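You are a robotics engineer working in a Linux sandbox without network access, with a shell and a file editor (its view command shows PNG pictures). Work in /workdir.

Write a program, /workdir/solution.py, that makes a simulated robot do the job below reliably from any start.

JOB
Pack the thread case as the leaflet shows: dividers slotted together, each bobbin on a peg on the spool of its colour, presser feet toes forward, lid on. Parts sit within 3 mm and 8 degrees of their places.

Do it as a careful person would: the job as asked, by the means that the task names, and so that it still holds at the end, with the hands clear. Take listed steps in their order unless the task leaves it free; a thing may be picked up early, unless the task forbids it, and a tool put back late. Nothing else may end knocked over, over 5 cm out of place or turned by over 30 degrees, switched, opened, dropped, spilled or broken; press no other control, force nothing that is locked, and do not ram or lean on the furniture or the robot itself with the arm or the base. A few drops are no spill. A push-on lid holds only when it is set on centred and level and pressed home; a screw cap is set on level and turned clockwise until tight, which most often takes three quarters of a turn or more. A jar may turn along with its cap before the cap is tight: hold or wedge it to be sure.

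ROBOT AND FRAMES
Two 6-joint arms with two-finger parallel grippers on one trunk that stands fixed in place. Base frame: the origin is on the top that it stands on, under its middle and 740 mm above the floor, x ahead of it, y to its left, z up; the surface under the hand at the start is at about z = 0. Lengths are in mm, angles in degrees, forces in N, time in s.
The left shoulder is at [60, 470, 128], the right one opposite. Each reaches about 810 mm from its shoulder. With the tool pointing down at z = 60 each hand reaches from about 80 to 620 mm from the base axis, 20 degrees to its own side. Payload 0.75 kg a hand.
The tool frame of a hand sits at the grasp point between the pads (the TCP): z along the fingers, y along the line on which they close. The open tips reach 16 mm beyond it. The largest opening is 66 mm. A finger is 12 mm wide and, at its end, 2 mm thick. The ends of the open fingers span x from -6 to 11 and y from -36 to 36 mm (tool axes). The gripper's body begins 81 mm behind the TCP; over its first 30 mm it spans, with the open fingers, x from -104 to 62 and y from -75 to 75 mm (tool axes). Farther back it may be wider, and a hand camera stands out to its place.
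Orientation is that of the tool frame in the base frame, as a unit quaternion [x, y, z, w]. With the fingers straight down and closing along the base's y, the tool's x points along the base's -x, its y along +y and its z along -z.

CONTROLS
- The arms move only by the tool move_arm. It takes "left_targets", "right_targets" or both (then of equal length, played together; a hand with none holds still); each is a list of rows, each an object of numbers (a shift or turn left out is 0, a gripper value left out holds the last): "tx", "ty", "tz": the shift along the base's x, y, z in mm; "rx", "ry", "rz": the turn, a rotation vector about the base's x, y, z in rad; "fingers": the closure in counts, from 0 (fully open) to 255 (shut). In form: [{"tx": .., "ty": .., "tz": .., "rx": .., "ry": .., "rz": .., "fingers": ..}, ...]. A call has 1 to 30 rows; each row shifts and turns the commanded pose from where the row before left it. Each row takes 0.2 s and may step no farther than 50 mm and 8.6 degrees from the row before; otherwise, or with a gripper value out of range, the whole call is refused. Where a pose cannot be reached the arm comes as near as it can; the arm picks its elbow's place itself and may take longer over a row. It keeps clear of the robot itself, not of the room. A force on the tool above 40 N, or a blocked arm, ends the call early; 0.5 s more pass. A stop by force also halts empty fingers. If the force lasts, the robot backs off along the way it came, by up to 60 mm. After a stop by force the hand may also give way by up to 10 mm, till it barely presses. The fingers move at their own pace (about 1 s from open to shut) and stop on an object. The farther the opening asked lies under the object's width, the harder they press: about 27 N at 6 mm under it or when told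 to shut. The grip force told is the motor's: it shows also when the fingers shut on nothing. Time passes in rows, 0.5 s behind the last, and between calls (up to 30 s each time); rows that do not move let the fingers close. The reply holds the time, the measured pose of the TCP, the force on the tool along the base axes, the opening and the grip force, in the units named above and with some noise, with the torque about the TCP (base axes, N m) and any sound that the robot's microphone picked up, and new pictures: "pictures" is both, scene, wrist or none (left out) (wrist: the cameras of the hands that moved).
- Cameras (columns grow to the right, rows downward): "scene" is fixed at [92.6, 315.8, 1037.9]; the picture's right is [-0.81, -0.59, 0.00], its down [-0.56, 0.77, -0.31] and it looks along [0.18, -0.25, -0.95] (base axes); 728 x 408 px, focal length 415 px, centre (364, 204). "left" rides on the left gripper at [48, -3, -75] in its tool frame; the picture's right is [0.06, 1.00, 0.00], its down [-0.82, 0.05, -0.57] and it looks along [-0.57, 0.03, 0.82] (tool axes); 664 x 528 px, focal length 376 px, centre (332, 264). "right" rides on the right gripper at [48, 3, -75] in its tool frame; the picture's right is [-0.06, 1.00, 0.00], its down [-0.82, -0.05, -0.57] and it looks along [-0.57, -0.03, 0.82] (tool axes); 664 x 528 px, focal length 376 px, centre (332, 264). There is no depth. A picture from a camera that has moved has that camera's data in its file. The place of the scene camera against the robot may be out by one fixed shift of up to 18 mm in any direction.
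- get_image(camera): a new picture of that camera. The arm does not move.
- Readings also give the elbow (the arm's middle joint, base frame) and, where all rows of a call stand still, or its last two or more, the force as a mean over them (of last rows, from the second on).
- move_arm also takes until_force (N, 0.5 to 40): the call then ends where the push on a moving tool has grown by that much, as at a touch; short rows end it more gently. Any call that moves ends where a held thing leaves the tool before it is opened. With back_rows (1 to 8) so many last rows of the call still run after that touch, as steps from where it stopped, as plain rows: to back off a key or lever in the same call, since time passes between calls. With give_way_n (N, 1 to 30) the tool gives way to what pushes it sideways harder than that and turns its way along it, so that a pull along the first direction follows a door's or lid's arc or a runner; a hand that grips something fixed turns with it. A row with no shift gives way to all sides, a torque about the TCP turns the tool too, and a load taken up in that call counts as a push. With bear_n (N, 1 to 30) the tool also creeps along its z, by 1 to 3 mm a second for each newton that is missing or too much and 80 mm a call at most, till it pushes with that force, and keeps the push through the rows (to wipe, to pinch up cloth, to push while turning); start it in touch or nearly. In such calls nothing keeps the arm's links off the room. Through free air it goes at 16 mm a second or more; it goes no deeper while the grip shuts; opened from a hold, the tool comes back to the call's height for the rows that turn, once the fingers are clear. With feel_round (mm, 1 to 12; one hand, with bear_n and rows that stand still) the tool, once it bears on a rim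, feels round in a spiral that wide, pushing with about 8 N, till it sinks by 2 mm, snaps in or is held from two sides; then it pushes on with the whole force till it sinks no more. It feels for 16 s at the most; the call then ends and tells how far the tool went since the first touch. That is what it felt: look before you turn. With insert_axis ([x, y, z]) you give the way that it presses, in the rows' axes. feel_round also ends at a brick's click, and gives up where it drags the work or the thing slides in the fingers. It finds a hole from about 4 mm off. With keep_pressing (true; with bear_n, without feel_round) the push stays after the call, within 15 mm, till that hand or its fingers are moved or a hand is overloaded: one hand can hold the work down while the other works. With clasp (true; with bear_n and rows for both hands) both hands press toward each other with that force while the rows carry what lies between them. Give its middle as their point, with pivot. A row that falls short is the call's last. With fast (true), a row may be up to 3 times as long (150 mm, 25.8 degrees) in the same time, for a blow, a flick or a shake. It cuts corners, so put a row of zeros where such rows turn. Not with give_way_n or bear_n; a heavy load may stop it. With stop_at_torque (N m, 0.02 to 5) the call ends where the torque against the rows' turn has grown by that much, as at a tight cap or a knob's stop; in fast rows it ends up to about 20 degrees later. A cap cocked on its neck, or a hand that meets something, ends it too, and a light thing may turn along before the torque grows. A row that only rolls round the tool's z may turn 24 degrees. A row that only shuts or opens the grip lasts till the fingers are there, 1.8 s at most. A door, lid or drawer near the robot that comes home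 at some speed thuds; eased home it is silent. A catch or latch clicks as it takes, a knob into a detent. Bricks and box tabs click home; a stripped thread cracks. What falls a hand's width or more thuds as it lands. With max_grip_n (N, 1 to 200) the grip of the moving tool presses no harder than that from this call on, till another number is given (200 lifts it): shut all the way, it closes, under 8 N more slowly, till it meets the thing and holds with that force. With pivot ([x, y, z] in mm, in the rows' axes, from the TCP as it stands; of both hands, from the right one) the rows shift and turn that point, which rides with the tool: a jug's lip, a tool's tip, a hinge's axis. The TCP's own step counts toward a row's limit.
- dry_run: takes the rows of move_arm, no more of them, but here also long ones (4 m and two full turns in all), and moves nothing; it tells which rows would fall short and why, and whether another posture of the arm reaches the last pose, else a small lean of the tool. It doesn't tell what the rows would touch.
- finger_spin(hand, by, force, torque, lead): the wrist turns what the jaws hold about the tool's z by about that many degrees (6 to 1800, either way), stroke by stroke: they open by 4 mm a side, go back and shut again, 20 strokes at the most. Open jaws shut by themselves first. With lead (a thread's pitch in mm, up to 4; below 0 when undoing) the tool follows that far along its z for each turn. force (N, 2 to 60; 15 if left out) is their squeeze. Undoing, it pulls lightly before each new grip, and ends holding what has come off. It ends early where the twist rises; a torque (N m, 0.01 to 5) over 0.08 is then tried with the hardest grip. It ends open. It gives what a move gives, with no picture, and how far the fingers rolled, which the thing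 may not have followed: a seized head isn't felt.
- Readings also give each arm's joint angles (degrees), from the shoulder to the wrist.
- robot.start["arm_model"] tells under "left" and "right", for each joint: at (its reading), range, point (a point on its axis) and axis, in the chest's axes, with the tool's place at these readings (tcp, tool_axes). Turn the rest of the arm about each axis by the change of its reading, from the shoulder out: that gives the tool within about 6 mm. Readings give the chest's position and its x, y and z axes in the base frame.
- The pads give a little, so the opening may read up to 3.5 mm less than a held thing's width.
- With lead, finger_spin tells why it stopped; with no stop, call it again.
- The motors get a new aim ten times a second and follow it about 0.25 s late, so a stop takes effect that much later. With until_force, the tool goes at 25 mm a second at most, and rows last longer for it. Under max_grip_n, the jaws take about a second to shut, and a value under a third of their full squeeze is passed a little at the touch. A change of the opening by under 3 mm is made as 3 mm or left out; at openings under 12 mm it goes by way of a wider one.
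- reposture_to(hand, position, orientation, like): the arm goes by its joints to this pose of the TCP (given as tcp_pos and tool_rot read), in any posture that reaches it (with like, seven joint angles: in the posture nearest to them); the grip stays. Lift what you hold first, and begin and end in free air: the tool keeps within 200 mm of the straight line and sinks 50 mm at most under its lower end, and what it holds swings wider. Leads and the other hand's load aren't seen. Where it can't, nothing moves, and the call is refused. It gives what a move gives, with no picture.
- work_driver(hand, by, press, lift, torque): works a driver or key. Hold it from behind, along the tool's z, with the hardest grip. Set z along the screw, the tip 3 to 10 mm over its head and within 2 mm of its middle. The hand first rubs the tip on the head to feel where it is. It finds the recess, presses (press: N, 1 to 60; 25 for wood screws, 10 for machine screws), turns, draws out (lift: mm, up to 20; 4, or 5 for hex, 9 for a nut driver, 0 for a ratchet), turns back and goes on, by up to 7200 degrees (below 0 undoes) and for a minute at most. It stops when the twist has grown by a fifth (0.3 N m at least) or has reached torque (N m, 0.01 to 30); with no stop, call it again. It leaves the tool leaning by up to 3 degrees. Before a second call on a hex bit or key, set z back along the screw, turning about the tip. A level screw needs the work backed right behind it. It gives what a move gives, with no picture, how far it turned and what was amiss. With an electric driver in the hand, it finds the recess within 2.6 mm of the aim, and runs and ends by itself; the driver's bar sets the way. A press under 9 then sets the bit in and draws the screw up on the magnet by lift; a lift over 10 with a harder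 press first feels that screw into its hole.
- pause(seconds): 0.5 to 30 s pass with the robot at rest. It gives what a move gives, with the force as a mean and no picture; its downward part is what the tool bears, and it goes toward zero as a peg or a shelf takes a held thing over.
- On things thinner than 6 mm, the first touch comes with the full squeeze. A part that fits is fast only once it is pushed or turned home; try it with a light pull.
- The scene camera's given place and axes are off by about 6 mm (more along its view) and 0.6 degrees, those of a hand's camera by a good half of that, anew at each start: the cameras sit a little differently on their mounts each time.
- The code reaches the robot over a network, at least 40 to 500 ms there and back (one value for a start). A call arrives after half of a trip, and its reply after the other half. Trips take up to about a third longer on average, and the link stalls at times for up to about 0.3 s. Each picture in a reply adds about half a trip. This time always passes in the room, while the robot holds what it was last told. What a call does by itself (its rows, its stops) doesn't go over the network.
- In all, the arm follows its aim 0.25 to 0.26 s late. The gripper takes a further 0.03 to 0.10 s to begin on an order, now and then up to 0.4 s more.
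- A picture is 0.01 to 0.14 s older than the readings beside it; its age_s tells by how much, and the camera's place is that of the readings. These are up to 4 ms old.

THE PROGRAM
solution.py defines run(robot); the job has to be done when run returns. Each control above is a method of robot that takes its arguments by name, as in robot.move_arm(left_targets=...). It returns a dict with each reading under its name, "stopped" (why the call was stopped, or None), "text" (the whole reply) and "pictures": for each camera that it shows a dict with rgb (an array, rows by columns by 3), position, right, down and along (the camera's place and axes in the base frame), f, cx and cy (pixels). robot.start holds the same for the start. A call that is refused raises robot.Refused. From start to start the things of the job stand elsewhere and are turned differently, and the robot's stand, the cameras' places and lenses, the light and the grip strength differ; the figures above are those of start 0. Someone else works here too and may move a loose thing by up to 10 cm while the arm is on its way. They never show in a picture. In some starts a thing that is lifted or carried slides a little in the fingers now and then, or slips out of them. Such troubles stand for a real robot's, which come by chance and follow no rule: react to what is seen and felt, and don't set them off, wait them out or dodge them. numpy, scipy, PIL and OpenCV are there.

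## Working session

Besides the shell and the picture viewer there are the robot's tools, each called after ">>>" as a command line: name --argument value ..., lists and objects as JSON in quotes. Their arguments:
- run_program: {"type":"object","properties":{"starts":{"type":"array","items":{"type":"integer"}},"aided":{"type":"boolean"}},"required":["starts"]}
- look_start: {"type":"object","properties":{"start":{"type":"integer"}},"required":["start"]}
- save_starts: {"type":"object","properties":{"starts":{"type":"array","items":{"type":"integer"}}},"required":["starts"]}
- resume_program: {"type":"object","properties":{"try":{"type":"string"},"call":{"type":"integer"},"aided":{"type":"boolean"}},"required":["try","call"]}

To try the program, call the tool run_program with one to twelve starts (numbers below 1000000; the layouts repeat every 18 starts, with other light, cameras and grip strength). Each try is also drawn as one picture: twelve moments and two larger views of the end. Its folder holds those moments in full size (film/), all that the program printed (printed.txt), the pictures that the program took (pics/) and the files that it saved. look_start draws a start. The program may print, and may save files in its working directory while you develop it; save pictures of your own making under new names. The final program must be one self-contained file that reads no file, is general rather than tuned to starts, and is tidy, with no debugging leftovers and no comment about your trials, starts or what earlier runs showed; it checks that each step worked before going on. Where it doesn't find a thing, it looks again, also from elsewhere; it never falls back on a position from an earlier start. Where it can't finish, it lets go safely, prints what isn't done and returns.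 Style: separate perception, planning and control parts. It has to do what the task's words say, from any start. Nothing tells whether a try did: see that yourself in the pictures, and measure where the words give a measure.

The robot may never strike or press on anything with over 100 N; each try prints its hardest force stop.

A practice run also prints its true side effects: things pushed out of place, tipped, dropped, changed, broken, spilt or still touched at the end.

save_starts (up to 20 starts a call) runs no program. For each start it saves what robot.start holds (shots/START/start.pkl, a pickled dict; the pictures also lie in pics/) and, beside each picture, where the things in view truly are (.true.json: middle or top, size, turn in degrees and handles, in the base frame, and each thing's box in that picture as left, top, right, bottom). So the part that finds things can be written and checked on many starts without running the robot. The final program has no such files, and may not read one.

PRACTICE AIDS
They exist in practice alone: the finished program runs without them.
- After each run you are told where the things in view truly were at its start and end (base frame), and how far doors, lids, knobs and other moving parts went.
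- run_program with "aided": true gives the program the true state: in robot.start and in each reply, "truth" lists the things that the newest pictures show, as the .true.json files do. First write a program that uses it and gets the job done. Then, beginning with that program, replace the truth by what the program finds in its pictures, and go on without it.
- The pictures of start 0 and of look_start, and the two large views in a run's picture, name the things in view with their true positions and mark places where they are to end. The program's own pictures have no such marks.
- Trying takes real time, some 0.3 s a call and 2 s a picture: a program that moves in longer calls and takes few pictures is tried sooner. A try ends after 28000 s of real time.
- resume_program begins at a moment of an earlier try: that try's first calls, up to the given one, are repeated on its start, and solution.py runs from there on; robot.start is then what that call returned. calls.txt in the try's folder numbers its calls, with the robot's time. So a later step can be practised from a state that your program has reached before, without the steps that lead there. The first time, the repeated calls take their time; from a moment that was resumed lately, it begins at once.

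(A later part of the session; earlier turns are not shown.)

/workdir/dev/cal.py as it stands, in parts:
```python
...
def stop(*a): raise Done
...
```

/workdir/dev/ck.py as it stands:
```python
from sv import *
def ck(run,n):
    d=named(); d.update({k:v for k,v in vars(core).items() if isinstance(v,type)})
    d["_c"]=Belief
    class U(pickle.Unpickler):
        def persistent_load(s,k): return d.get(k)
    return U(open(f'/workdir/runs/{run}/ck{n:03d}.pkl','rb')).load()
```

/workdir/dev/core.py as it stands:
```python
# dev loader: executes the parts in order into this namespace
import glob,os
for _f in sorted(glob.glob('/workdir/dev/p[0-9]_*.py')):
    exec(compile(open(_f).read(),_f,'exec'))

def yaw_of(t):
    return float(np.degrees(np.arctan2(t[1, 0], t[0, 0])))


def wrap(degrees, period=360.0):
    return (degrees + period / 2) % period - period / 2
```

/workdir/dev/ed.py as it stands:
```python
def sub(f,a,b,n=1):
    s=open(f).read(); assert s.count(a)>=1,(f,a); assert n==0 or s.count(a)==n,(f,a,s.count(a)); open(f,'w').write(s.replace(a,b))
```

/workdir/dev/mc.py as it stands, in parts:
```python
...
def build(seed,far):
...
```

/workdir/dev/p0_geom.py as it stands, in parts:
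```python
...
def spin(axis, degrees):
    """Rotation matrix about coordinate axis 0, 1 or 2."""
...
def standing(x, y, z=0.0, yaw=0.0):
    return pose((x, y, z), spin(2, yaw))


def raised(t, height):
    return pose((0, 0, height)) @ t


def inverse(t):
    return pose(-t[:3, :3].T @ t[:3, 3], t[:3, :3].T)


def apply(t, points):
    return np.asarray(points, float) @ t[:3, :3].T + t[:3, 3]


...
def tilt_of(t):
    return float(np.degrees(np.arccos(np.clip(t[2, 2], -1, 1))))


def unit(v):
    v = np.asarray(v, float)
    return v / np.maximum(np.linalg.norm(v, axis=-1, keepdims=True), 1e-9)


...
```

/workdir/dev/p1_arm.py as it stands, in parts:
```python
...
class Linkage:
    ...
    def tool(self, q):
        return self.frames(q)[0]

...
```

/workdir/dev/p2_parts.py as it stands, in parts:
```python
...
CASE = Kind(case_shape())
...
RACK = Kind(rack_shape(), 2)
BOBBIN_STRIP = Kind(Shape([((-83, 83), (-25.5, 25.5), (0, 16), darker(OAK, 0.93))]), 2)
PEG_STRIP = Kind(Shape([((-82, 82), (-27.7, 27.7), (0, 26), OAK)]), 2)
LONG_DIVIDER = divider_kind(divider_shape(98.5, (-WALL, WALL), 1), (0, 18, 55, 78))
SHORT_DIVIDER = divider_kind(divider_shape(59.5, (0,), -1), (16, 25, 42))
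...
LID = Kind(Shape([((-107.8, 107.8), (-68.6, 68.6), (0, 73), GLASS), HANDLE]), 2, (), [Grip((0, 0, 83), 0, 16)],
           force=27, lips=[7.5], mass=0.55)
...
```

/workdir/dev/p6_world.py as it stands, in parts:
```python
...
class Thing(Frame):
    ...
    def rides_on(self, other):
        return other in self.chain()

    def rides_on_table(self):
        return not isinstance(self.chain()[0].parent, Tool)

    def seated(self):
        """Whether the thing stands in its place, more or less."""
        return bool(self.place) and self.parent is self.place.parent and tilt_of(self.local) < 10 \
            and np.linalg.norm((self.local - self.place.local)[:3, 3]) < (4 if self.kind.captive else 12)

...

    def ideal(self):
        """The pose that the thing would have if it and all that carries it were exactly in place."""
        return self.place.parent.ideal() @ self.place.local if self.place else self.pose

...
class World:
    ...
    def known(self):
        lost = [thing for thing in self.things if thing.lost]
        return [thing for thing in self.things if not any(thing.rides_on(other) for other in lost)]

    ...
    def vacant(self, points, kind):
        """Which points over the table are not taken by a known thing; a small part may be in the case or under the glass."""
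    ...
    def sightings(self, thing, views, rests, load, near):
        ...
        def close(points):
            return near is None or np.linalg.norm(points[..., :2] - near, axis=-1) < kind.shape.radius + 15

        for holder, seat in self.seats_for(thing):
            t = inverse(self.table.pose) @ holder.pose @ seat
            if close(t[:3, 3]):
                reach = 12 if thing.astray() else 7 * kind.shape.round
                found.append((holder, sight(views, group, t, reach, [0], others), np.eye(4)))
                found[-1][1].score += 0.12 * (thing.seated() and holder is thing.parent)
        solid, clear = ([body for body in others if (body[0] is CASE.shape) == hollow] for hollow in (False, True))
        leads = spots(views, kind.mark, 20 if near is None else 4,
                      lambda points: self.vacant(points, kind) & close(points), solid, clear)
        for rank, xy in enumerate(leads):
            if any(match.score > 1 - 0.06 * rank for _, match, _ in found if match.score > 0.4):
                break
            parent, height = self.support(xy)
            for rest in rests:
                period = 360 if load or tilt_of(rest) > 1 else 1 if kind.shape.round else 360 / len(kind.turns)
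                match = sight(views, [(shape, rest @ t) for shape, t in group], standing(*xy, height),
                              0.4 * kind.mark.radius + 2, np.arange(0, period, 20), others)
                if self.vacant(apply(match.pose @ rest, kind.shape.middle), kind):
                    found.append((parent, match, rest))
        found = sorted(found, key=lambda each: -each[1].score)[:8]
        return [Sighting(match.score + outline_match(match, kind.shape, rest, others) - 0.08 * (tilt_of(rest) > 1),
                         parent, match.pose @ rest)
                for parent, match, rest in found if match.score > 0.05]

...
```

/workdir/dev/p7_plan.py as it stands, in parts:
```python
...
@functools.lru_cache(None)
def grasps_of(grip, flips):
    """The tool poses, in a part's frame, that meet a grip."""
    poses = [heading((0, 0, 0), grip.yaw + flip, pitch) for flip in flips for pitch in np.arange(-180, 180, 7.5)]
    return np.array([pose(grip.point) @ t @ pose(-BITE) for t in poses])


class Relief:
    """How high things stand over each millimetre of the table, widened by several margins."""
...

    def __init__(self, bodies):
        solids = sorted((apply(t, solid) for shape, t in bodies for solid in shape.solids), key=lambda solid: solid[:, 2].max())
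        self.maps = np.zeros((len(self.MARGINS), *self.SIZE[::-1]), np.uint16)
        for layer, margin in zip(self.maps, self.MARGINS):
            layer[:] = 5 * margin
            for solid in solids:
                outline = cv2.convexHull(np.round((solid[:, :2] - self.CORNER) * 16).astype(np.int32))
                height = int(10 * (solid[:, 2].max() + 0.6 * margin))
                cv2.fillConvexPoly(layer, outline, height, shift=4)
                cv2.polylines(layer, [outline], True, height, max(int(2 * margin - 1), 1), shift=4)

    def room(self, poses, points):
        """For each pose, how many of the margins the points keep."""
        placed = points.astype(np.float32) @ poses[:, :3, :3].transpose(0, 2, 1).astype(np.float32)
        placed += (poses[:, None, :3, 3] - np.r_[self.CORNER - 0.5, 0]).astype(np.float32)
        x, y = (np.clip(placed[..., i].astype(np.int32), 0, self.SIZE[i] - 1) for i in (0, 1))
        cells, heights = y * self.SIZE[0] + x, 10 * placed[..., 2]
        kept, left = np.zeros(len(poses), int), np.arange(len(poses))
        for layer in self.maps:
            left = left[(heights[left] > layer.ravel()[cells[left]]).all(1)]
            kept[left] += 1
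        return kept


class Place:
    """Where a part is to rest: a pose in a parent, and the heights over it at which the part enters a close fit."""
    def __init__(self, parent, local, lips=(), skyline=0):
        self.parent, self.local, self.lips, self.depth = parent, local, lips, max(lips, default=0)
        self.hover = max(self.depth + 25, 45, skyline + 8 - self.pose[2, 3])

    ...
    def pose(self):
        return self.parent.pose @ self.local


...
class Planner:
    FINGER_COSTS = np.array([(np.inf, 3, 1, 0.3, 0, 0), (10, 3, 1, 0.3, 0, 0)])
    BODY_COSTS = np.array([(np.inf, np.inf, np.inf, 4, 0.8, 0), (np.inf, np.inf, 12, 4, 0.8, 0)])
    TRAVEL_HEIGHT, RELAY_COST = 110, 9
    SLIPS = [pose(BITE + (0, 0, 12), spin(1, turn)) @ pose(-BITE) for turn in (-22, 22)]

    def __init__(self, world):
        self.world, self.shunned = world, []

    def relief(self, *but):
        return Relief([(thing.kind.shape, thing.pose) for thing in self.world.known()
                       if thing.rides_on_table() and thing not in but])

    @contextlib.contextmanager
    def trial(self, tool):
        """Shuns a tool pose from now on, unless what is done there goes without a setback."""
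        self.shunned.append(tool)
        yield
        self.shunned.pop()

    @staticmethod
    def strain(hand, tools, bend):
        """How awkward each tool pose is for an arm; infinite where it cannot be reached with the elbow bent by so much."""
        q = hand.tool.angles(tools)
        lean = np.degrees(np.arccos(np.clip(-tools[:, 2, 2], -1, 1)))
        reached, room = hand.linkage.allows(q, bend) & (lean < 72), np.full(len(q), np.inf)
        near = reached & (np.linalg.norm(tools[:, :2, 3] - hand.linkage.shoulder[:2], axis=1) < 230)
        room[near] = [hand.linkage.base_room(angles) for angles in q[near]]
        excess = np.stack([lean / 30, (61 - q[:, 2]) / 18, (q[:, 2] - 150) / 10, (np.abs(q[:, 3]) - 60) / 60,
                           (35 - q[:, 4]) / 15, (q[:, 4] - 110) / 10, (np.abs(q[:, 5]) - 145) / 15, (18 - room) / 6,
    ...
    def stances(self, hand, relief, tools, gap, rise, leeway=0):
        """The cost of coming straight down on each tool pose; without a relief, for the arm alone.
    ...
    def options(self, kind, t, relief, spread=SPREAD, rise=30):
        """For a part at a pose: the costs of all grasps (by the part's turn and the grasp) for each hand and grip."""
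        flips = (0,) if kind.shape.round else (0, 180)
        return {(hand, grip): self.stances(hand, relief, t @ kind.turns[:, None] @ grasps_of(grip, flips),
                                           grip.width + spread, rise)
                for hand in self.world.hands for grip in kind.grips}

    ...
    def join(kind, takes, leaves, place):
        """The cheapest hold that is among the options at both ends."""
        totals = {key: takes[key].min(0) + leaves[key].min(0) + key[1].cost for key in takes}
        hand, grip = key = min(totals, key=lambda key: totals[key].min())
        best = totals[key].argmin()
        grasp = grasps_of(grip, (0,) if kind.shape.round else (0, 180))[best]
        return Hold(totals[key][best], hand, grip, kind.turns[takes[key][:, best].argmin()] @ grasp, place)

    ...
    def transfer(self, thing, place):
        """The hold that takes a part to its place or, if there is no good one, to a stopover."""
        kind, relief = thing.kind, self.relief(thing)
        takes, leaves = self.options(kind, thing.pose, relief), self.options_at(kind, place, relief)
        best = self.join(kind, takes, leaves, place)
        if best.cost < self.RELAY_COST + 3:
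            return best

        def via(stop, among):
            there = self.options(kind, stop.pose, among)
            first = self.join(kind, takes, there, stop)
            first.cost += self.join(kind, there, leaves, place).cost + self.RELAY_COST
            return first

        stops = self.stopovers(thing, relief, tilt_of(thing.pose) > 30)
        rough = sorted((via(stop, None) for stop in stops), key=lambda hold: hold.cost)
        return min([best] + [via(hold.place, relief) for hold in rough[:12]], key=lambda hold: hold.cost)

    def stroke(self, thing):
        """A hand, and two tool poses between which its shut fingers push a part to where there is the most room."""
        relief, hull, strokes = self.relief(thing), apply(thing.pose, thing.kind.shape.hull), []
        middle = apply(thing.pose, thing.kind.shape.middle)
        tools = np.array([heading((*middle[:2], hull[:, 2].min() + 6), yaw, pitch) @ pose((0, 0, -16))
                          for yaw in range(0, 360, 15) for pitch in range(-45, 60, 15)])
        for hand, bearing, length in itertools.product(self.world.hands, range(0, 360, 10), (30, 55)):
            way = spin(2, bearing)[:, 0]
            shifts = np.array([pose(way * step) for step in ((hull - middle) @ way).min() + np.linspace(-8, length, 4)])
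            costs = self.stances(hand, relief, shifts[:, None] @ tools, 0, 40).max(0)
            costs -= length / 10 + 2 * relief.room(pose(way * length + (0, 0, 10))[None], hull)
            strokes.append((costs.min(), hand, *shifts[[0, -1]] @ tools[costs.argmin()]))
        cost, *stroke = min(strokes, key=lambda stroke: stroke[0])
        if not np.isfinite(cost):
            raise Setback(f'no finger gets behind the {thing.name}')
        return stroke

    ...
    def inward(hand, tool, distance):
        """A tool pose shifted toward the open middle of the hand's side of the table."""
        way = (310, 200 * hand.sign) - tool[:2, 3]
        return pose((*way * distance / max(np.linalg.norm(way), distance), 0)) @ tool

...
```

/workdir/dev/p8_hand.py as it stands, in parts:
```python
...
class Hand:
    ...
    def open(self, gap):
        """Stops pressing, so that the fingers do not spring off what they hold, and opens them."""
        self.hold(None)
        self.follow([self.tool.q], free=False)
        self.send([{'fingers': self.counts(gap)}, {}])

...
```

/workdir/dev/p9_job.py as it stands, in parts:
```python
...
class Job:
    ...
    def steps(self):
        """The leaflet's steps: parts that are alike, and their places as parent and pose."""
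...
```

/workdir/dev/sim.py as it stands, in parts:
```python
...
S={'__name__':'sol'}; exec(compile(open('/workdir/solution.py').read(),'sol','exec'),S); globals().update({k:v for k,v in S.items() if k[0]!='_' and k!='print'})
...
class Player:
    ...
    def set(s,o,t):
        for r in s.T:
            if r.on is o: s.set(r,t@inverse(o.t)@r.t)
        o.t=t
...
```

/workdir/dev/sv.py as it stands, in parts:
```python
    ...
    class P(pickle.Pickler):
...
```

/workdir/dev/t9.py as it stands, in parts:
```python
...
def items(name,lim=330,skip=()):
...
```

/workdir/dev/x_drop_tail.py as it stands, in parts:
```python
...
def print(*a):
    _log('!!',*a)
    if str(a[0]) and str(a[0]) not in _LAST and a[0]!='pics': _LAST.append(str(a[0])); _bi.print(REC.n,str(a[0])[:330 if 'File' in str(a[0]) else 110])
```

```bash
cd /workdir/dev; cat mc.py; cat mcd.py; grep -n "Relief(" *.py | grep -v "^t[0-9]"; grep -n "def foot_shape" -A12 p2_parts.py; grep -n "def peg_shape" -A6 p2_parts.py; grep -n "def bobbin_shape" -A6 p2_parts.py;  grep -n "def block_shape" -A10 p2_parts.py; sed -n '/def support/,/def seats_for/p' p6_world.py; grep -n "^AREA" p*.py
```

```text
# mc.py FIRST:LAST[:shove]  planning-only Monte Carlo (seed%18 = layout); perfect perception and motion
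import sys,pickle,time
from core import *
import core
st=pickle.load(open('/workdir/shots/0/start.pkl','rb')); LAY=pickle.load(open('layouts.pkl','rb'))
class R:
    start=st; Refused=RuntimeError
    def pause(s,seconds): return st
    def get_image(s,camera): return {'pictures':{camera:None}}
OUT=[]; core.print=lambda *a:OUT.append(str(a[0]))
def seg(a,b,p):
    u=np.clip((p-a)@(b-a)/((b-a)@(b-a)+1e-9),0,1); return np.linalg.norm(a+u*(b-a)-p)
def follow(h,path,gap=None,picture=False,free=True):
    if not np.isfinite(path).all(): raise Setback(f'the {h.side} arm does not reach')
    for q in path:
        for u in np.linspace(h.tool.q,q,int(np.abs(q-h.tool.q).max()/4)+2)[1:]:
            t,P,_=h.linkage.frames(u); M['pole']=min(M['pole'],seg(P[1,:2],P[3,:2],np.array([-8,0]))); M['base']=min(M['base'],h.linkage.base_room(u))
        h.belief.moved(h.tool,q)
    if h.held and not free and h.floor is not None and h.held.pose[2,3]<h.floor: h.belief.moved(h.tool,h.tool.angles(raised(h.tool.pose,h.floor-h.held.pose[2,3])))
    if gap is not None: h.gap=gap
    M['n']+=1
Hand.follow=follow; Hand.floor=None
Hand.open=lambda h,gap:(h.hold(None),setattr(h,'gap',gap),setattr(h,'floor',None)); Hand.shut=lambda h,f:setattr(h,'gap',h.width-.8)
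World.hand_view=World.overhead_view=lambda *a:None; World.measure=lambda *a,**k:True
Scout.locate=lambda S,th,views=():setattr(th,"lost",False)
pick=Handler.pick
def pk(H,th,hold):
    hold.hand.width=hold.grip.width
    if hold.cost>9: OUT.append('(%s %s %.0f%s)'%(th.name,hold.hand.side[0],hold.cost,'>table'*(hold.place is not th.place)))
    pick(H,th,hold)
Handler.pick=pk
di=Descent.__init__
def d2(D,h,pl,t): di(D,h,pl,t); h.floor=pl.pose[2,3]
Descent.__init__=d2
def build(seed,far):
    g=np.random.default_rng(seed); J=Job(R()); W=J.world; free=[J.case,J.lid,J.leaflet,*J.contents,*J.holders]; by={}
    sh=standing(*g.uniform(-8,8,2))
    for n,t,p in LAY[seed%18]:
        th=W.surroundings[0] if n=='wall' else next((x for x in free if x.name==n and x.lost),None)
        if th: par=by[p] if p else W.table; W.set(th,par,inverse(par.pose)@sh@t,1,1); by[n]=th
    W.set(W.surroundings[1],J.leaflet,np.eye(4),1,1)
    loose=[t for t in free if t.parent is W.table and t is not J.leaflet]
    for th in g.choice(loose+[J.case]*3,abs(far),replace=False):
        if far<0 and len(th.kind.rests)>1: W.set(th,W.table,standing(*th.local[:2,3],0,g.uniform(0,360))@th.kind.rests[g.integers(1,len(th.kind.rests))],1,1); OUT.append('[%s %.0f]'%(th.name,tilt_of(th.pose)))
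        Rf=Relief([(a.kind.shape,a.pose) for a in W.things if not a.rides_on(th)])
        for i in range(100):
            c=pose(th.local[:3,3]); a=g.uniform(0,6.3); t=pose(g.uniform(10,100)*np.array([np.cos(a),np.sin(a),0]))@c@standing(0,0,0,g.uniform(-20,20))@inverse(c)@th.local; P=apply(t,th.kind.skin); P[:,2]=9
            if Rf.room(np.eye(4)[None],P)[0]>=4 and 30<t[0,3]<640 and -420<t[1,3]<520: W.set(th,W.table,t,1,1); break
    return J
if __name__=='__main__':
  for part in sys.argv[1].split(','):
    a,b,far=(list(map(int,part.split(':')))+[0])[:3]
    for seed in range(a,b+1):
        t0=time.time(); OUT.clear(); M=dict(pole=1e9,base=1e9,n=0); J=build(seed,far)
        try: J.pack()
        except Setback as e: OUT.append(str(e))
        J.wind_up(); out=[o for i,o in enumerate(OUT) if o not in OUT[:i]]
        print(seed,'L%d'%(seed%18),'OK' if 'packed' in out[-1] else 'BAD','%ds pole %.0f base %.0f'%(time.time()-t0,M['pole'],M['base']),'; '.join(out[:-1])[:330],flush=True)
import mc,traceback
from mc import *
def init(s,*a):
    Exception.__init__(s,*a); fs=traceback.extract_stack()[:-1]; J=mc.J
    h=[h for h in J.hands if h not in J.scout.parked]
    print('  ',a[0],'|',' '.join('%s:%d'%(f.name,f.lineno) for f in fs[3:]),[(x.side,x.held and x.held.name,x.tool.pose[:3,3].round(),x.tool.q.round()) for x in h])
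Setback.__init__=init
for a in sys.argv[1].split(','):
    seed,far=map(int,a.split(':')); print(a); mc.M=dict(pole=1e9,base=1e9,n=0); mc.J=J=build(seed,far)
    try: J.pack()
    except Setback: pass
mc.py:45:        Rf=Relief([(a.kind.shape,a.pose) for a in W.things if not a.rides_on(th)])
p7_plan.py:99:        return Relief([(thing.kind.shape, thing.pose) for thing in self.world.known()
sim.py:40:        R=Relief([(a.kind.shape,a.t) for a in s.T if not s.rides(a,o) and not any(h.held is a for h in getattr(s,'H',{}).values())]); t0=o.t if t0 is None else t0
94:def foot_shape(colour):
95-    """The toes point along -y."""
96-    boxes = [((-6, 6), (-1, 18), (0, 3.8), colour), ((-3.85, 3.85), (0, 10.8), (3.8, 23.5), colour)]
97-    boxes += [((-3.85, 3.85), y, (23.5, 38), colour) for y in ((0, 3.2), (7.6, 10.8))]
98-    for x in ((-6, -1.1), (1.1, 6)):
99-        boxes += [(x, (-11, -1), (0, 3.8), colour), (x, (-8, 0), (0, 3.8), colour, pose((0, -11, 0), spin(0, -28)))]
100-    return Shape(boxes)
101-
102-
103-class Grip:
104-    """Where the pads press on a part, by what yaw from its y axis they close, and how wide it is there.
105-
106-    A grip across corners is not square: it will do to move the part on the table, but not to fit it.
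67:def peg_shape():
68-    return Shape(cones=[(0, 2.5, 2.6, 3.5, WHITE), (2.5, 16.1, 3.5, 3.5, WHITE), (16.1, 24.3, 10.5, 10.5, WHITE),
69-                        (24.3, 36, 2.6, 2.6, WHITE), (36, 38, 2.6, 1.6, WHITE)])
70-
71-
72-def bobbin_shape(colour):
73-    return Shape(cones=[(0, 1, 12.5, 12.5, colour), (1, 10, 11.2, 11.2, colour), (10, 10.95, 12.5, 12.5, colour),
72:def bobbin_shape(colour):
73-    return Shape(cones=[(0, 1, 12.5, 12.5, colour), (1, 10, 11.2, 11.2, colour), (10, 10.95, 12.5, 12.5, colour),
74-                        (10.95, 11, 3, 3, darker(colour, 0.4))])
75-
76-
77-def oil_shape():
78-    return Shape(cones=[(0, 46, 20.8, 20.8, YELLOW), (46, 50.5, 20.8, 18.6, YELLOW), (50.5, 55.4, 18.6, 9.4, YELLOW),
86:def block_shape():
87-    boxes = [((-29.5, 29.5), (-23, 23), (0, 28.2), OAK), ((-26, 26), (-19, 19), (28.2, 28.3), darker(OAK, 0.66))]
88-    for s in (-1, 1):
89-        boxes.append(((-29.5, 29.5), (s * 18.9, s * 23), (28.2, 38), OAK))
90-        boxes += [((s * a, s * b), (-18.9, 18.9), (28.2, 38), OAK) for a, b in ((6.9, 12.1), (25.9, 29.5))]
91-    return Shape(boxes)
92-
93-
94-def foot_shape(colour):
95-    """The toes point along -y."""
96-    boxes = [((-6, 6), (-1, 18), (0, 3.8), colour), ((-3.85, 3.85), (0, 10.8), (3.8, 23.5), colour)]
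    def support(self, xy):
        """What lies under a point of the table, and the height of its top there."""
        best = self.table, 0.0
        for thing in self.known():
            if thing.kind in (CASE, RACK, BOBBIN_STRIP, PEG_STRIP):
                t = inverse(thing.pose) @ self.table.pose
                height = 200 - thing.kind.shape.cast(apply(t, (*xy, 200)), -t[None, :3, 2])[0][0]
                best = (thing, height) if height > best[1] else best
        return best

    def vacant(self, points, kind):
        """Which points over the table are not taken by a known thing; a small part may be in the case or under the glass."""
        free = np.ones(points.shape[:-1], bool)
        for thing in self.known():
            shape = thing.kind.shape
            if thing.rides_on_table() and (thing.kind not in (CASE, LID) or kind.long):
                local = apply(inverse(thing.pose) @ self.table.pose, np.insert(points[..., :2], 2, 10, -1))
                low, high = shape.hull.min(0) - (2, 2, 90), shape.hull.max(0) + (2, 2, 90)
                inside = ((local > low) & (local < high)).all(-1)
                if tilt_of(thing.pose) > 30:
                    inside &= np.linalg.norm(local - shape.middle, axis=-1) < shape.radius
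                elif shape.round:
                    inside &= np.linalg.norm(local[..., :2], axis=-1) < high[0]
                free &= ~inside
        for other, spot in self.false_leads:
            free &= (other is not kind) | (np.linalg.norm(points[..., :2] - spot, axis=-1) > 15)
        return free

    def seats_for(self, thing):
p5_search.py:8:AREA = (-40, 740), (-620, 640)
```

```bash
cd /workdir/dev; for s in 184 186 187 189 192 195 196 197; do grep -A6 "FAULT drop" ../runs/036_start$s/log.txt | grep -E "FAULT|find" | awk '/FAULT/{printf "\n%s %s %s %s: ", "'$s'", $1,$(NF-1),$NF; c=0; next} c<1{c++; sub(/^[0-9]* find [a-z ]*/,""); printf "%s", substr($0,1,60)}'; done
```

```text
184 129 spool 2: 1 1.04 [(1.04, 174, 167, 0)]
184 247 bobbin 1: 1 0.00 []
186 297 block 1: 1 1.35 [(1.35, 390, -235, 0)]
186 373 tin 0: 1 1.77 [(1.77, 124, -353, 0)]
186 480 foot 0: 1 1.10 [(1.1, 146, -60, 93)]
187 88 spool 5: 1 1.02 [(1.02, 411, 207, 0)]
187 147 spool 1: 1 1.06 [(1.06, 277, 499, 0)]
187 186 peg 1: 1 0.99 [(0.99, 625, 310, 0)]
187 341 block 1: 1 1.19 [(1.19, 331, -116, 0)]
187 409 tin 1: 1 0.80 [(0.8, 56, -69, 0)]
187 500 foot 1: 1 0.81 [(0.81, 203, -182, 0)]
187 532 foot 0: 1 0.75 [(0.75, 214, -269, 101)]
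189 104 spool 2: 1 0.85 [(0.85, 360, 325, 0)]
189 132 spool 0: 1 1.07 [(1.07, 172, 345, 0)]
189 246 bobbin 2: 1 0.97 [(0.97, 396, 233, 0)]
189 323 tin 5: 1 0.90 [(0.9, 244, -71, 90)]
189 355 foot 0: 1 1.04 [(1.04, 243, 92, 93)]
189 400 foot 1: 1 0.87 [(0.87, 355, 214, 0)]
189 449 lid 1: 1 1.20 [(1.2, 458, -227, 0)]
192 107 spool 11: 1 0.91 [(0.91, 339, 98, 90)]
192 162 spool 1: 1 0.95 [(0.95, 211, -69, 0)]
192 197 spool 1: 1 1.09 [(1.09, 275, 328, 0)]
192 273 peg 2: 1 0.83 [(0.83, 426, -181, 66)]
192 302 bobbin 0: 1 0.93 [(0.93, 133, 122, 0)]
192 332 bobbin 6: 1 0.65 [(0.65, 263, 125, 0)]
192 390 block 0: 1 1.36 [(1.36, 178, -352, 0)]
192 463 foot 1: 1 1.03 [(1.03, 248, -421, 93)]
195 92 spool 0: 1 0.81 [(0.81, 141, -29, 0)]
195 127 spool 0: 1 0.70 [(0.7, 336, 195, 0), (0.52, 336, 194, 180)]
195 227 peg 11: 1 0.00 []
196 128 spool 1: 1 0.85 [(0.85, 454, 230, 0)]
196 172 peg 3: 1 0.68 [(0.68, 279, -170, 66), (0.47, 297, -200, 90), (0.31,
196 312 block 1: 1 1.27 [(1.27, 211, -223, 0)]
196 354 bottle 2: 1 0.66 [(0.66, 139, 22, 90), (0.17, 122, 31, 0)]
196 425 foot 1: 1 1.19 [(1.19, 286, -322, 0)]
196 455 foot 1: 1 0.89 [(0.89, 205, -316, 93)]
197 108 spool 3: 1 0.92 [(0.92, 336, 425, 0)]
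197 137 spool 2: 1 1.08 [(1.08, 553, 321, 0)]
197 200 peg 2: 1 0.94 [(0.94, 290, -150, 90)]
197 311 block 0: 1 1.14 [(1.14, 85, -314, 0)]
197 355 bottle 2: 1 0.37 [(0.37, 205, -212, 90)]
197 450 foot 2: 1 0.82 [(0.82, 333, -254, 0)]
```

```bash
cd /workdir/dev; ./lg 036_start184 240 272 | grep -v "g miss" | head -40; cat show.py; python show.py 036_start184 1 250 
```

```text
240 m bobbin strip .69 .78 w26 [-.8 -.2 -1.2 -.1 .2 -.3]
240 m teal bobbin .30 .14 w40 [.8 -.2 .1 -.1 0 0]
241 m bobbin strip .72 .79 w23 [-.3 -.4 -1.4 -.1 -.1 0]
241 m teal bobbin .22 .16 w40 [.1 0 .6 0 .1 0]
244 settle 2 [.5 -.6 -.7]
246 picked gap 23.0 [-.8 0 -.1 0 .1 0]
247 FAULT drop teal bobbin 1
247 !! 
250 find teal bobbin 1 00 []
252 find teal bobbin 2 00 []
256 find teal bobbin 6 00 []
261 find teal bobbin 10 00 []
265 find teal bobbin 13 00 []
269 find teal bobbin 16 00 []
269 !! the teal bobbin is not to be found
271 find teal bobbin 1 00 []
# show.py RUN scale n[:name] ...  : pictures of those calls with the fitted edges (name: zoom on that thing)
from replay import *
os.system("rm -f /workdir/v/a.png"); run=sys.argv[1]; k=float(sys.argv[2]); p=Player(run); O=[]; f=open(f'/workdir/runs/{run}/ovl.pkl','rb'); ims=[]
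try:
    while 1: O.append(pickle.load(f))
except EOFError: pass
for a in sys.argv[3:]:
    n,_,name=a.partition(':'); n=int(n); d=p.get(n); im=(255*(pic(d)['rgb']/255.)**.75).astype(np.uint8); mine=[o for o in O if o[0]==n]
    box=np.array([0,0,im.shape[1],im.shape[0]],float); kk=k
    if name:
        h=[o[3] for o in mine if name in o[1]][0]; c=(h.min(0)+h.max(0))/2; r=np.ptp(h,axis=0).max()*.9; box=np.r_[c-r*1.26,c+r*1.26]; box[1],box[3]=c[1]-r,c[1]+r; kk=k*528/(2*r)
    im=cv2.warpAffine(im,np.array([[kk,0,-box[0]*kk],[0,kk,-box[1]*kk]],float),(int((box[2]-box[0])*kk),int((box[3]-box[1])*kk)),flags=cv2.INTER_CUBIC if kk>1 else cv2.INTER_LINEAR)
    for i,o in enumerate(mine):
        for q in (o[2]-box[:2])*kk: cv2.circle(im,(int(q[0]*16),int(q[1]*16)),8,[(0,255,255),(255,255,0),(255,0,255),(0,255,0)][i%4],-1,cv2.LINE_AA,4)
    ims.append(im if 'scene' in d['pictures'] else np.ascontiguousarray(im[::-1,::-1]))
montage(ims,min(len(ims),max(1,int(2000/(664*k)))),'/workdir/v/a.png',sys.argv[3:])
```

View /workdir/v/a.png

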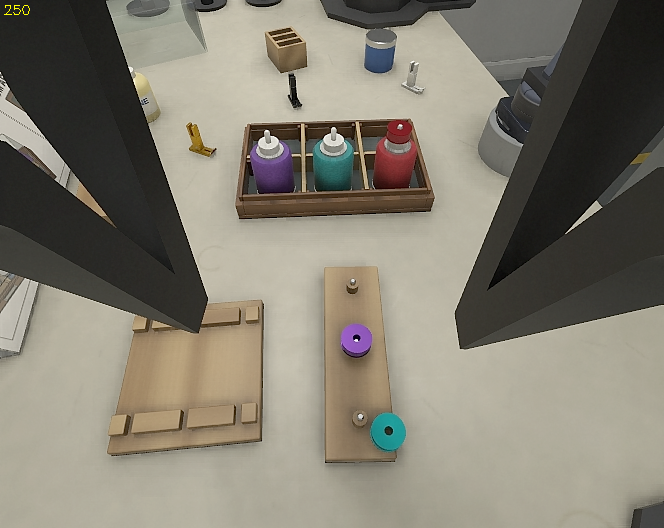

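```bash
cd /workdir/dev; sed -n '/^def spots/,/^def [a-z]*(/p' p5_search.py; sed -n '/^def sight/,/^def print_match/p' p5_search.py | head -70; ./lg 036_start195 222 275 | grep -v "g miss" | head -30; python show.py 036_start195 1 229 259
```

```text
def spots(views, mark, count, allowed, solid, clear):
    """Where on the table (x, y) the colours of a shape gather or something breaks the plain, the strongest places first.

    Solid bodies hide what is behind them; clear ones only add their edges.
    """
    radius = np.linalg.norm(np.ptp(mark.hull[:, :2], axis=0)) / 2
    cell, height = max(3.0, radius / 10), 0.75 * mark.middle[2] + 0.25 * mark.height
    grid = np.stack(np.meshgrid(np.arange(*AREA[0], cell), np.arange(*AREA[1], cell), height), -1)[:, :, 0]
    colours = tone_of(0.9 * np.unique(mark.colours, axis=0))
    total, looks = np.zeros(grid.shape[:2]), np.full(grid.shape[:2], 0.3)
    for view, table in views:
        seen = apply(table, grid)
        pixels = view.project(seen)
        open_, bare = (view.read(uncovered(view, [(shape, table @ t) for shape, t in bodies]), pixels)
                       for bodies in (solid, clear))
        shown = (open_ > 0) & (seen[..., 2] > 20)
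        tones, busy = view.tones(seen)[shown], (bare * view.read(view.busy, pixels))[shown]
        best = np.max([likeness(tones, tone) for tone in colours], 0)
        total[shown] += np.maximum(best - likeness(tones, PLAIN), 0) + best * busy
        looks += shown
    strength = total / looks * allowed(grid)
    strength = ndimage.gaussian_filter(strength, radius / cell / 2.5)
    around = [np.roll(strength, np.round(1.5 * radius / cell * np.array([np.cos(a), np.sin(a)])).astype(int), (0, 1))
              for a in np.arange(8) * np.pi / 4]
    peaks = (strength == ndimage.maximum_filter(strength, int(radius / cell) | 1)) & (strength > 0.01)
    strength = strength - np.sort(around, 0)[-3:].mean(0)
    return grid[peaks][np.argsort(-strength[peaks])[:count], :2]


class Match:
    """How well a group of bodies fits the colours at a pose on the table, how much that counts, and in which views."""

    def __init__(self, score, weight, t, views):
        self.score, self.weight, self.pose, self.views = score, weight, t, views


def slide(view, table, group, start, reach, yaws, others):
def sight(views, group, start, reach, yaws, others):
    """Slides a group in the views that show the place best. Gives their common match, with the pose in the best one."""
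    shape, local = group[0]
    middle = apply(start @ local, shape.middle)

    def worth(view, table):
        seen = apply(table, middle + (shape.radius + 5) * SPOKES)
        blocked = cast_all([(other, table @ t) for other, t in others], seen / seen[:, 2:])[0] < seen[:, 2] - 25
        return (view.shows(seen) & ~blocked).mean() ** 3 * view.f / np.linalg.norm(seen[0])

    worths = [worth(*view) for view in views]
    views = [views[i] for i in np.argsort(worths)[::-1][:4] if worths[i] > 0.02]
    if not views:
        return Match(-1, 0, start, [])
    found = [slide(*views[0], group, start, reach, yaws, others)]
    if found[0].score > 0 or found[0].weight < 3:
        found += [slide(*view, group, found[0].pose, min(reach, 3), [0], others) for view in views[1:]]
    weight = sum(match.weight for match in found)
    return Match(sum(match.score * match.weight for match in found) / (weight + 3), weight, found[0].pose, views)


def outline_match(match, shape, rest, others):
    """How well a shape's edges fit the best views of a colour match."""
    scores = []
    for view, table in match.views[:2]:
        among = [(other, table @ t) for other, t in others]
        spread = carry_step(inverse(rest)) * (2.5, 2.5, 0.5, 0.5, 0.5, 4)
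        fit = fit_edges(view, lambda t: visible_edges(view, shape, t, among, table[:3, 2]),
                        table @ match.pose @ rest, spread @ spread.T)
        scores.append(fit.match * fit.count / (fit.count + 8) if fit else 0)
    return np.mean(scores)


def print_match(view, poses):
222 m peg .48 .64 w40 [.4 -.6 1.4 0 -.3 -.1]
223 m peg .37 .23 w40 [.1 .3 -.5 0 .1 0]
224 settle 0 [.2 .3 1.1]
226 picked gap 19.9 [.5 0 0 0 0 0]
227 FAULT drop peg 11
227 !! 
230 find peg 1 00 []
232 find peg 2 00 [(03, 523, -547, 120), (05, 407, -561, 120), (06, -36, 70, 120)]
236 find peg 6 .46 [(.46, 536, 92, 90), (.25, 530, 125, 66), (03, 523, -547, 120)]
237 find peg 1 00 [(.4, 533, 91, 90), (.24, 531, 125, 66), (.22, 528, 90, 120)]
237 find peg 6 00 [(03, 523, -547, 120), (04, -34, 127, 90), (05, -33, 127, 66)]
242 find peg 10 00 [(04, -34, 127, 90), (05, -33, 127, 66), (06, -69, 69, 90)]
246 find peg 13 00 [(04, -34, 127, 90), (05, -33, 127, 66), (06, -69, 69, 90)]
250 find peg 16 00 [(04, -34, 127, 90), (05, -33, 127, 66), (06, -69, 69, 90)]
250 !! the peg is not to be found
252 find peg 1 .58 [(.58, 371, 18, 0), (.58, 371, 18, 0), (.22, 406, -561, 120)]
253 find peg 1 00 []
253 find peg 1 .60 [(.6, 371, 18, 0), (.6, 371, 18, 0), (.57, 371, 18, 0)]
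254 find peg 1 00 []
254 find peg 1 .59 [(.59, 371, 18, 0), (.59, 371, 18, 0), (.59, 371, 18, 0)]
255 find peg 1 00 []
259 find peg 5 .48 [(.48, 532, 130, 90), (.37, 538, 95, 66), (.24, 523, -547, 120)]
260 find peg 1 .53 [(.53, 534, 91, 90), (.38, 536, 126, 66), (.23, 530, 90, 120)]
260 !! no finger gets behind the peg
262 find peg 1 .54 [(.54, 534, 91, 90), (.44, 537, 126, 66), (.24, 530, 90, 120)]
263 find peg 1 00 [(.51, 533, 91, 90), (.36, 537, 126, 66), (.19, 530, 89, 120)]
263 find peg 1 00 []
265 find peg 2 00 [(03, 523, -547, 120), (03, 406, -561, 120), (04, -35, 70, 120)]
269 find peg 6 00 [(03, 523, -547, 120), (03, 406, -561, 120), (04, -35, 70, 120)]
274 find peg 10 00 [(04, -35, 70, 120), (06, -34, 126, 66), (07, -34, 127, 90)]Traceback (most recent call last):
  File "/workdir/dev/show.py", line 8, in <module>
    n,_,name=a.partition(':'); n=int(n); d=p.get(n); im=(255*(pic(d)['rgb']/255.)**.75).astype(np.uint8); mine=[o for o in O if o[0]==n]
                                                              ~~~~~~^^^^^^^
TypeError: 'NoneType' object is not subscriptable
```

View /workdir/v/a.png

```text
The path /workdir/v/a.png does not exist. Please provide a valid path.
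```

```bash
cd /workdir/dev; python show.py 036_start195 1 237 260
```

```text
(no output)
```

View /workdir/v/a.png

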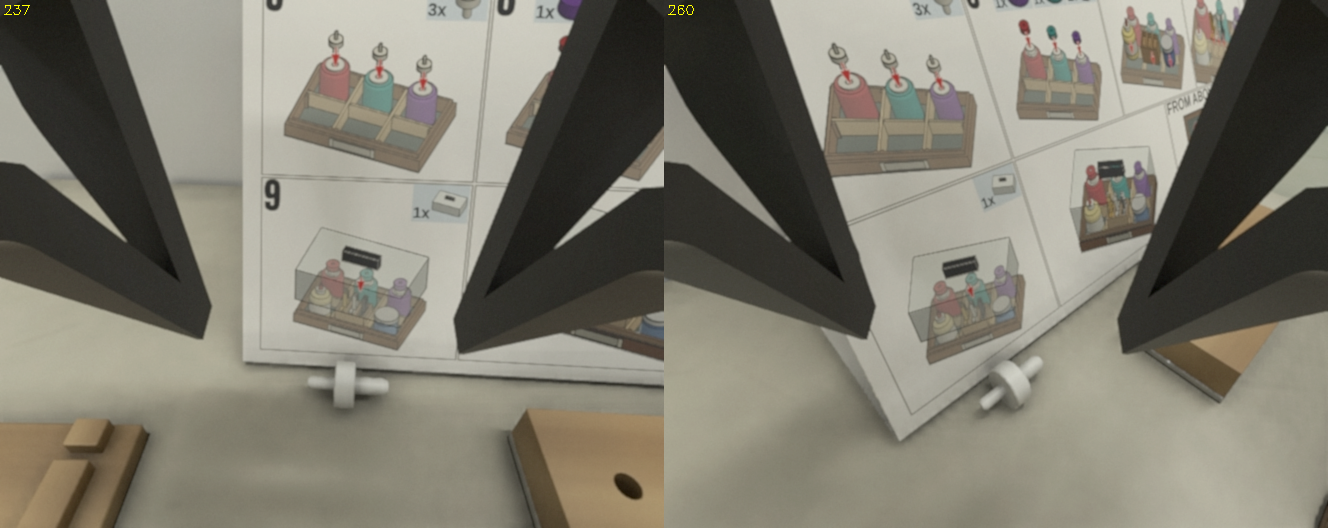

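```bash
cd /workdir/dev; cat > t.py <<'E'
from ed import sub
f='p7_plan.py'
sub(f,'''    def __init__(self, bodies):
        solids = sorted((apply(t, solid) for shape, t in bodies for solid in shape.solids), key=lambda solid: solid[:, 2].max())
''','''    def __init__(self, table, bodies):
        self.into_table = inverse(table)
        solids = sorted((apply(self.into_table @ t, solid) for shape, t in bodies for solid in shape.solids),
                        key=lambda solid: solid[:, 2].max())
''')
sub(f,'''        placed = points.astype(np.float32) @ poses''','''        poses = self.into_table @ poses
        placed = points.astype(np.float32) @ poses''')
sub(f,'''        return Relief([(thing.kind.shape, thing.pose) for thing in self.world.known()
                       if thing.rides_on_table() and thing not in but])''','''        return Relief(self.world.table.pose, [(thing.kind.shape, thing.pose) for thing in self.world.known()
                                              if thing.rides_on_table() and thing not in but])''')
sub('mc.py','Relief([','Relief(np.eye(4),[')
sub('sim.py','Relief([','Relief(np.eye(4),[')
E
python t.py; cat > mcf.py <<'E'
# mcf.py N seed kinds : planning-only test of parts that fell near their start places
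from mc import *
import mc,collections
a,b=map(int,sys.argv[1].split(':')[:2]); pat=(sys.argv[1].split(':')+[''])[2]; S=collections.defaultdict(list)
import re
for seed in range(a,b):
    g=np.random.default_rng(seed); J=build(seed,0); W=J.world; P=J.planner
    for things,spots in J.steps():
        sky=max(apply(o.pose,o.kind.shape.hull)[:,2].max() for o in W.things if o.rides_on(J.case))
        for th,sp in zip(things,spots):
            th.place=Place(*sp,th.kind.lips,sky); xy0=th.pose[:2,3].copy()
            if re.search(pat,th.name) and not th.kind.long:
                r=g.integers(1,len(th.kind.rests)); Rf=P.relief(th)
                for i in range(100):
                    t=standing(*(xy0+g.normal(size=2)*20),0,g.uniform(0,360))@th.kind.rests[r]; Q=apply(t,th.kind.skin); Q[:,2]=9
                    if Rf.room(np.eye(4)[None],Q)[0]>=1: break
                W.set(th,W.table,t,1,1); res='X'
                for k in range(4):
                    if np.isfinite(P.transfer(th,th.place).cost): res=str(k); break
                    try: h,s,e=P.stroke(th)
                    except Setback: res='S'; break
                    way=unit((e-s)[:3,3]); hull=apply(th.pose,th.kind.shape.hull); tip=apply(e,(0,0,16))
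                    W.set(th,W.table,pose(way*(tip@way-(hull@way).min()+2))@th.pose,1,1)
                S[th.name.split()[-1],r].append(res)
                if res in 'XS': print(seed,th.name,r,res,t[:2,3].round(),th.pose[:2,3].round(),flush=True)
            W.set(th,*sp,1,1)
for k in sorted(S): print(*k,''.join(sorted(S[k])))
E
cat par.sh; time ./par.sh mcf.py 0:6:foot 6:12:foot
```

```text
#!/bin/bash
# par.sh script a b : runs script with two argument lists in parallel
export OMP_NUM_THREADS=1 OPENBLAS_NUM_THREADS=1
python $1 $2 > /tmp/o1 2>&1 &
python $1 $3 > /tmp/o2 2>&1; wait; cat /tmp/o1 /tmp/o2
0 foot block 3 X [ 307. -278.] [ 354. -222.]
0 white foot 4 X [ 193. -202.] [ 374. -145.]
2 foot block 3 X [ 243. -359.] [  74. -291.]
2 white foot 4 X [ 355. -438.] [ 583. -438.]
3 foot block 3 X [ -11. -161.] [ 140. -108.]
4 foot block 3 X [ 254. -255.] [ 482. -255.]
4 gold foot 4 X [376. -79.] [396. -36.]
5 foot block 3 X [  87. -189.] [ 264. -103.]
5 gold foot 4 X [ 284. -176.] [ 390. -109.]
5 black foot 1 X [ 272. -207.] [ 450. -117.]
block 2 2
block 3 XXXXX
foot 1 00003X
foot 2 0000
foot 3 0000
foot 4 XXXX
6 white foot 4 X [158.  -4.] [229.  72.]
7 foot block 3 X [ 337. -101.] [337. -81.]
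7 black foot 4 X [ 223. -287.] [ 374. -187.]
8 foot block 3 X [  29. -330.] [ 147. -255.]
9 gold foot 4 X [256.  58.] [212. 244.]
10 foot block 3 X [ 224. -422.] [ 264. -419.]
10 gold foot 4 S [ 580. -313.] [ 580. -313.]
10 white foot 2 X [ 369. -395.] [ 369. -395.]
10 black foot 4 X [ 320. -262.] [ 494. -178.]
11 gold foot 1 X [ 209. -416.] [ 213. -287.]
11 white foot 4 X [ 105. -260.] [ 333. -260.]
block 1 0
block 2 00
block 3 XXX
foot 1 X
foot 2 0000001X
foot 3 000
foot 4 SXXXXX
real	6m55.012s
user	13m8.995s
sys	0m0.423s
```

```bash
cd /workdir/dev; cat > t.py <<'E'
from ed import sub
f='p7_plan.py'
sub(f,'''        """The hold that takes a part to its place or, if there is no good one, to a stopover."""''',
'''        """The hold that takes a part to its place or else to a stopover, from which it goes on or which rights it a little."""''')
sub(f,'''            first.cost += self.join(kind, there, leaves, place).cost + self.RELAY_COST
''','''            last_resort = 60 + tilt_of(stop.pose) if tilt_of(stop.pose) < tilt_of(thing.pose) - 10 else np.inf
            first.cost += min(self.join(kind, there, leaves, place).cost, last_resort) + self.RELAY_COST
''')
sub(f,'''    def stroke(self, thing):
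        """A hand, and two tool poses between which its shut fingers push a part to where there is the most room."""
''','''    def prospect(self, kind, t, relief):
        """How hard a part at a pose is to grip so that it can be stood up, or at least how far it is from the open."""
        costs = [costs[:, grasps_of(grip, kind.shape.round)[:, 2, 2] < -0.6].min()
                 for (_, grip), costs in self.options(kind, t, relief).items()]
        room = relief.room(raised(t, 10)[None], kind.skin)[0]
        return min(*costs, 30 + np.linalg.norm(np.abs(t[:2, 3]) - self.OPEN_MIDDLE) / 20) / 2 - 2 * room

    def stroke(self, thing):
        """A hand, and two tool poses between which its shut fingers push a part to where it is easier to take."""
''')
sub(f,'''        for hand, bearing, length in itertools.product(self.world.hands, range(0, 360, 10), (30, 55)):
            way = spin(2, bearing)[:, 0]
            shifts = np.array([pose(way * step) for step in ((hull - middle) @ way).min() + np.linspace(-8, length, 4)])
            costs = self.stances(hand, relief, shifts[:, None] @ tools, 0, 40).max(0)
            costs -= length / 10 + 2 * relief.room(pose(way * length + (0, 0, 10))[None], hull)
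            strokes.append((costs.min(), hand, *shifts[[0, -1]] @ tools[costs.argmin()]))
''','''        for bearing, length in itertools.product(range(0, 360, 10), (30, 55)):
            way = spin(2, bearing)[:, 0]
            shifts = np.array([pose(way * step) for step in ((hull - middle) @ way).min() + np.linspace(-8, length, 4)])
            prospect = self.prospect(thing.kind, pose(way * length) @ thing.pose, relief) - length / 10
            for hand in self.world.hands:
                costs = self.stances(hand, relief, shifts[:, None] @ tools, 0, 40).max(0) + prospect
                strokes.append((costs.min(), hand, *shifts[[0, -1]] @ tools[costs.argmin()]))
''')
sub(f,'''def grasps_of(grip, flips):
    """The tool poses, in a part's frame, that meet a grip."""
    poses''','''def grasps_of(grip, round_):
    """The tool poses, in a part's frame, that meet a grip."""
    flips = (0,) if round_ else (0, 180)
    poses''')
sub(f,'''        flips = (0,) if kind.shape.round else (0, 180)
        return {(hand, grip): self.stances(hand, relief, t @ kind.turns[:, None] @ grasps_of(grip, flips),''','''        return {(hand, grip): self.stances(hand, relief, t @ kind.turns[:, None] @ grasps_of(grip, kind.shape.round),''')
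sub(f,"grasps_of(grip, (0,) if kind.shape.round else (0, 180))[best]","grasps_of(grip, kind.shape.round)[best]")
sub(f,"    TRAVEL_HEIGHT, RELAY_COST = 110, 9\n","    TRAVEL_HEIGHT, RELAY_COST, OPEN_MIDDLE = 110, 9, np.array([310, 200])\n")
sub(f,'''    @staticmethod
    def inward(hand, tool, distance):''','''    def inward(self, hand, tool, distance):''')
sub(f,"way = (310, 200 * hand.sign) - tool[:2, 3]","way = self.OPEN_MIDDLE * (1, hand.sign) - tool[:2, 3]")
f='p6_world.py'
sub(f,'''    def vacant(self, points, kind):
        """Which points over the table are not taken by a known thing; a small part may be in the case or under the glass."""
''','''    def vacant(self, points, sought):
        """Which points over the table a sought thing may be at. A small one may be on a tray or under the glass."""
''')
sub(f,"(thing.kind not in (CASE, LID) or kind.long):","(thing.kind not in (*sought.trays(), LID) or sought.kind.long):")
sub(f,"free &= (other is not kind) |","free &= (other is not sought.kind) |")
sub(f,"self.vacant(points, kind) & close(points)","self.vacant(points, thing) & close(points)")
sub(f,"kind.shape.middle), kind):","kind.shape.middle), thing):")
sub(f,'''        solid, clear = ([body for body in others if (body[0] is CASE.shape) == hollow] for hollow in (False, True))
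''','''        trays = [tray.shape for tray in thing.trays()]
        solid, clear = ([body for body in others if (body[0] in trays) == hollow] for hollow in (False, True))
''')
sub(f,"if thing.kind in (CASE, RACK, BOBBIN_STRIP, PEG_STRIP):","if thing.kind in TRAYS:")
sub(f,'''    def ideal(self):''','''    def trays(self):
        """The kinds of things on which this one may lie about. Only a small part that has fallen can be on a holder."""
        return TRAYS if self.handled and not self.kind.long else (CASE,)

    def ideal(self):''')
sub('p2_parts.py',"LONG_DIVIDER = divider_kind","TRAYS = CASE, RACK, BOBBIN_STRIP, PEG_STRIP\nLONG_DIVIDER = divider_kind")
E
python t.py; grep -n "vacant\|grasps_of" *.py | grep -v "^t[0-9.]" | cut -c1-110; time ./par.sh mcf.py 0:6:foot 6:12:foot
```

```text
p6_world.py:315:    def vacant(self, points, sought):
p6_world.py:359:                      lambda points: self.vacant(points, thing) & close(points), solid, clear)
p6_world.py:368:                if self.vacant(apply(match.pose @ rest, kind.shape.middle), thing):
p7_plan.py:34:def grasps_of(grip, round_):
p7_plan.py:145:        return {(hand, grip): self.stances(hand, relief, t @ kind.turns[:, None] @ grasps_of(gr
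p7_plan.py:160:        grasp = grasps_of(grip, kind.shape.round)[best]
p7_plan.py:211:        costs = [costs[:, grasps_of(grip, kind.shape.round)[:, 2, 2] < -0.6].min()
0 foot block 3 X [ 307. -278.] [ 260. -204.]
0 white foot 4 X [ 193. -202.] [ 307. -202.]
2 white foot 4 X [ 355. -438.] [ 302. -231.]
4 foot block 3 X [ 254. -255.] [ 334. -174.]
4 gold foot 4 X [376. -79.] [ 328. -182.]
5 gold foot 4 X [ 284. -176.] [ 284. -176.]
block 2 2
block 3 002XX
foot 1 000012
foot 2 0000
foot 3 0000
foot 4 XXXX
6 white foot 4 X [158.  -4.] [ 297. -184.]
7 foot block 3 X [ 337. -101.] [ 279. -192.]
7 black foot 4 X [ 223. -287.] [ 304. -207.]
9 gold foot 4 X [256.  58.] [338. 254.]
10 foot block 3 X [ 224. -422.] [ 272. -319.]
10 gold foot 4 S [ 580. -313.] [ 580. -313.]
10 black foot 4 X [ 320. -262.] [ 330. -153.]
11 gold foot 1 X [ 209. -416.] [ 252. -228.]
11 white foot 4 X [ 105. -260.] [ 327. -230.]
block 1 0
block 2 00
block 3 2XX
foot 1 X
foot 2 00000011
foot 3 000
foot 4 SXXXXX
real	7m36.888s
user	13m49.230s
sys	0m0.566s
```

```bash
cd /workdir/dev; grep -n "def leaflet_shape" -B4 -A8 p2_parts.py; cat > t.py <<'E'
from ck import *
import core,time
globals().update(vars(core))
import glob
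n=int(sorted(glob.glob('/workdir/runs/036_start195/ck*'))[-1][-7:-4])
J=ck('036_start195',n); W=J.world; P=J.planner; th=[p for p in J.pegs if not p.seated()][0]
print(J.leaflet.pose.round(2), J.case.pose[:3,3])
for dx in (0,-1.5,-3):
    W.set(th,W.table,standing(534+dx,110,0,90)@th.kind.rests[2],1,1)
    print(th.pose[:3,3],apply(inverse(J.leaflet.pose)@th.pose,th.kind.shape.middle))
    R=P.relief(th); print([R.maps[0,910,200+x] for x in range(530,560,2)])
    try: h,a,b=P.stroke(th); print(h.side,a[:3,3],b[:3,3])
    except Setback as e: print(e)
E
python t.py
```

```text
29-            boxes += [(rib + x, (s * 60.5, s * 55.7), (FLOOR, 28.5), WALNUT) for x in (-WALL, WALL)]
30-    return Shape(boxes)
31-
32-
33:def leaflet_shape():
34-    """The leaning board with its pictures; it faces -y."""
35-    boxes = [((-212, 212), (0, 3), (z, z + 44), PAPER, SLANT) for z in range(0, 308, 44)]
36-    boxes.append(((-212, 212), (3, 170), (0, 1), darker(PAPER, 0.7)))
37-    prints = [((-191, -116), (206, 240), FELT), ((-68, 14), (26, 74), darker(INK, 0.7)),
38-              ((70, 179), (16, 84), darker(INK, 0.8)), ((-181, -123), (22, 58), INK), ((103, 198), (101, 156), INK)]
39-    prints += [((x - 37, x + 37), (204, 240), INK) for x in (-52, 50, 152)]
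40-    prints += [((x - 35, x + 35), (110, 148), INK) for x in (-152, -51, 50)]
41-    return Shape(boxes + [(x, (-0.1, 0), z, colour, SLANT) for x, z, colour in prints])
[[  0.03   1.     0.   542.99]
 [ -1.     0.03   0.   -51.  ]
 [  0.    -0.     1.    -3.77]
 [  0.     0.     0.     1.  ]] [346.75 -46.94  -3.17]
[534.03  91.02   6.48] [-161.22   -3.38   10.5 ]
[np.uint16(3), np.uint16(3), np.uint16(3), np.uint16(3), np.uint16(384), np.uint16(384), np.uint16(384), np.uint16(384), np.uint16(384), np.uint16(506), np.uint16(506), np.uint16(506), np.uint16(506), np.uint16(506), np.uint16(506)]
no finger gets behind the peg
[532.53  91.02   6.49] [-161.27   -4.87   10.5 ]
[np.uint16(3), np.uint16(3), np.uint16(3), np.uint16(3), np.uint16(384), np.uint16(384), np.uint16(384), np.uint16(384), np.uint16(384), np.uint16(506), np.uint16(506), np.uint16(506), np.uint16(506), np.uint16(506), np.uint16(506)]
left [521.22  83.01  13.26] [521.22 121.01  13.26]
[531.03  91.02   6.5 ] [-161.32   -6.37   10.5 ]
[np.uint16(3), np.uint16(3), np.uint16(3), np.uint16(3), np.uint16(384), np.uint16(384), np.uint16(384), np.uint16(384), np.uint16(384), np.uint16(506), np.uint16(506), np.uint16(506), np.uint16(506), np.uint16(506), np.uint16(506)]
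left [523.03  83.01  15.8 ] [523.03 146.01  15.8 ]
```

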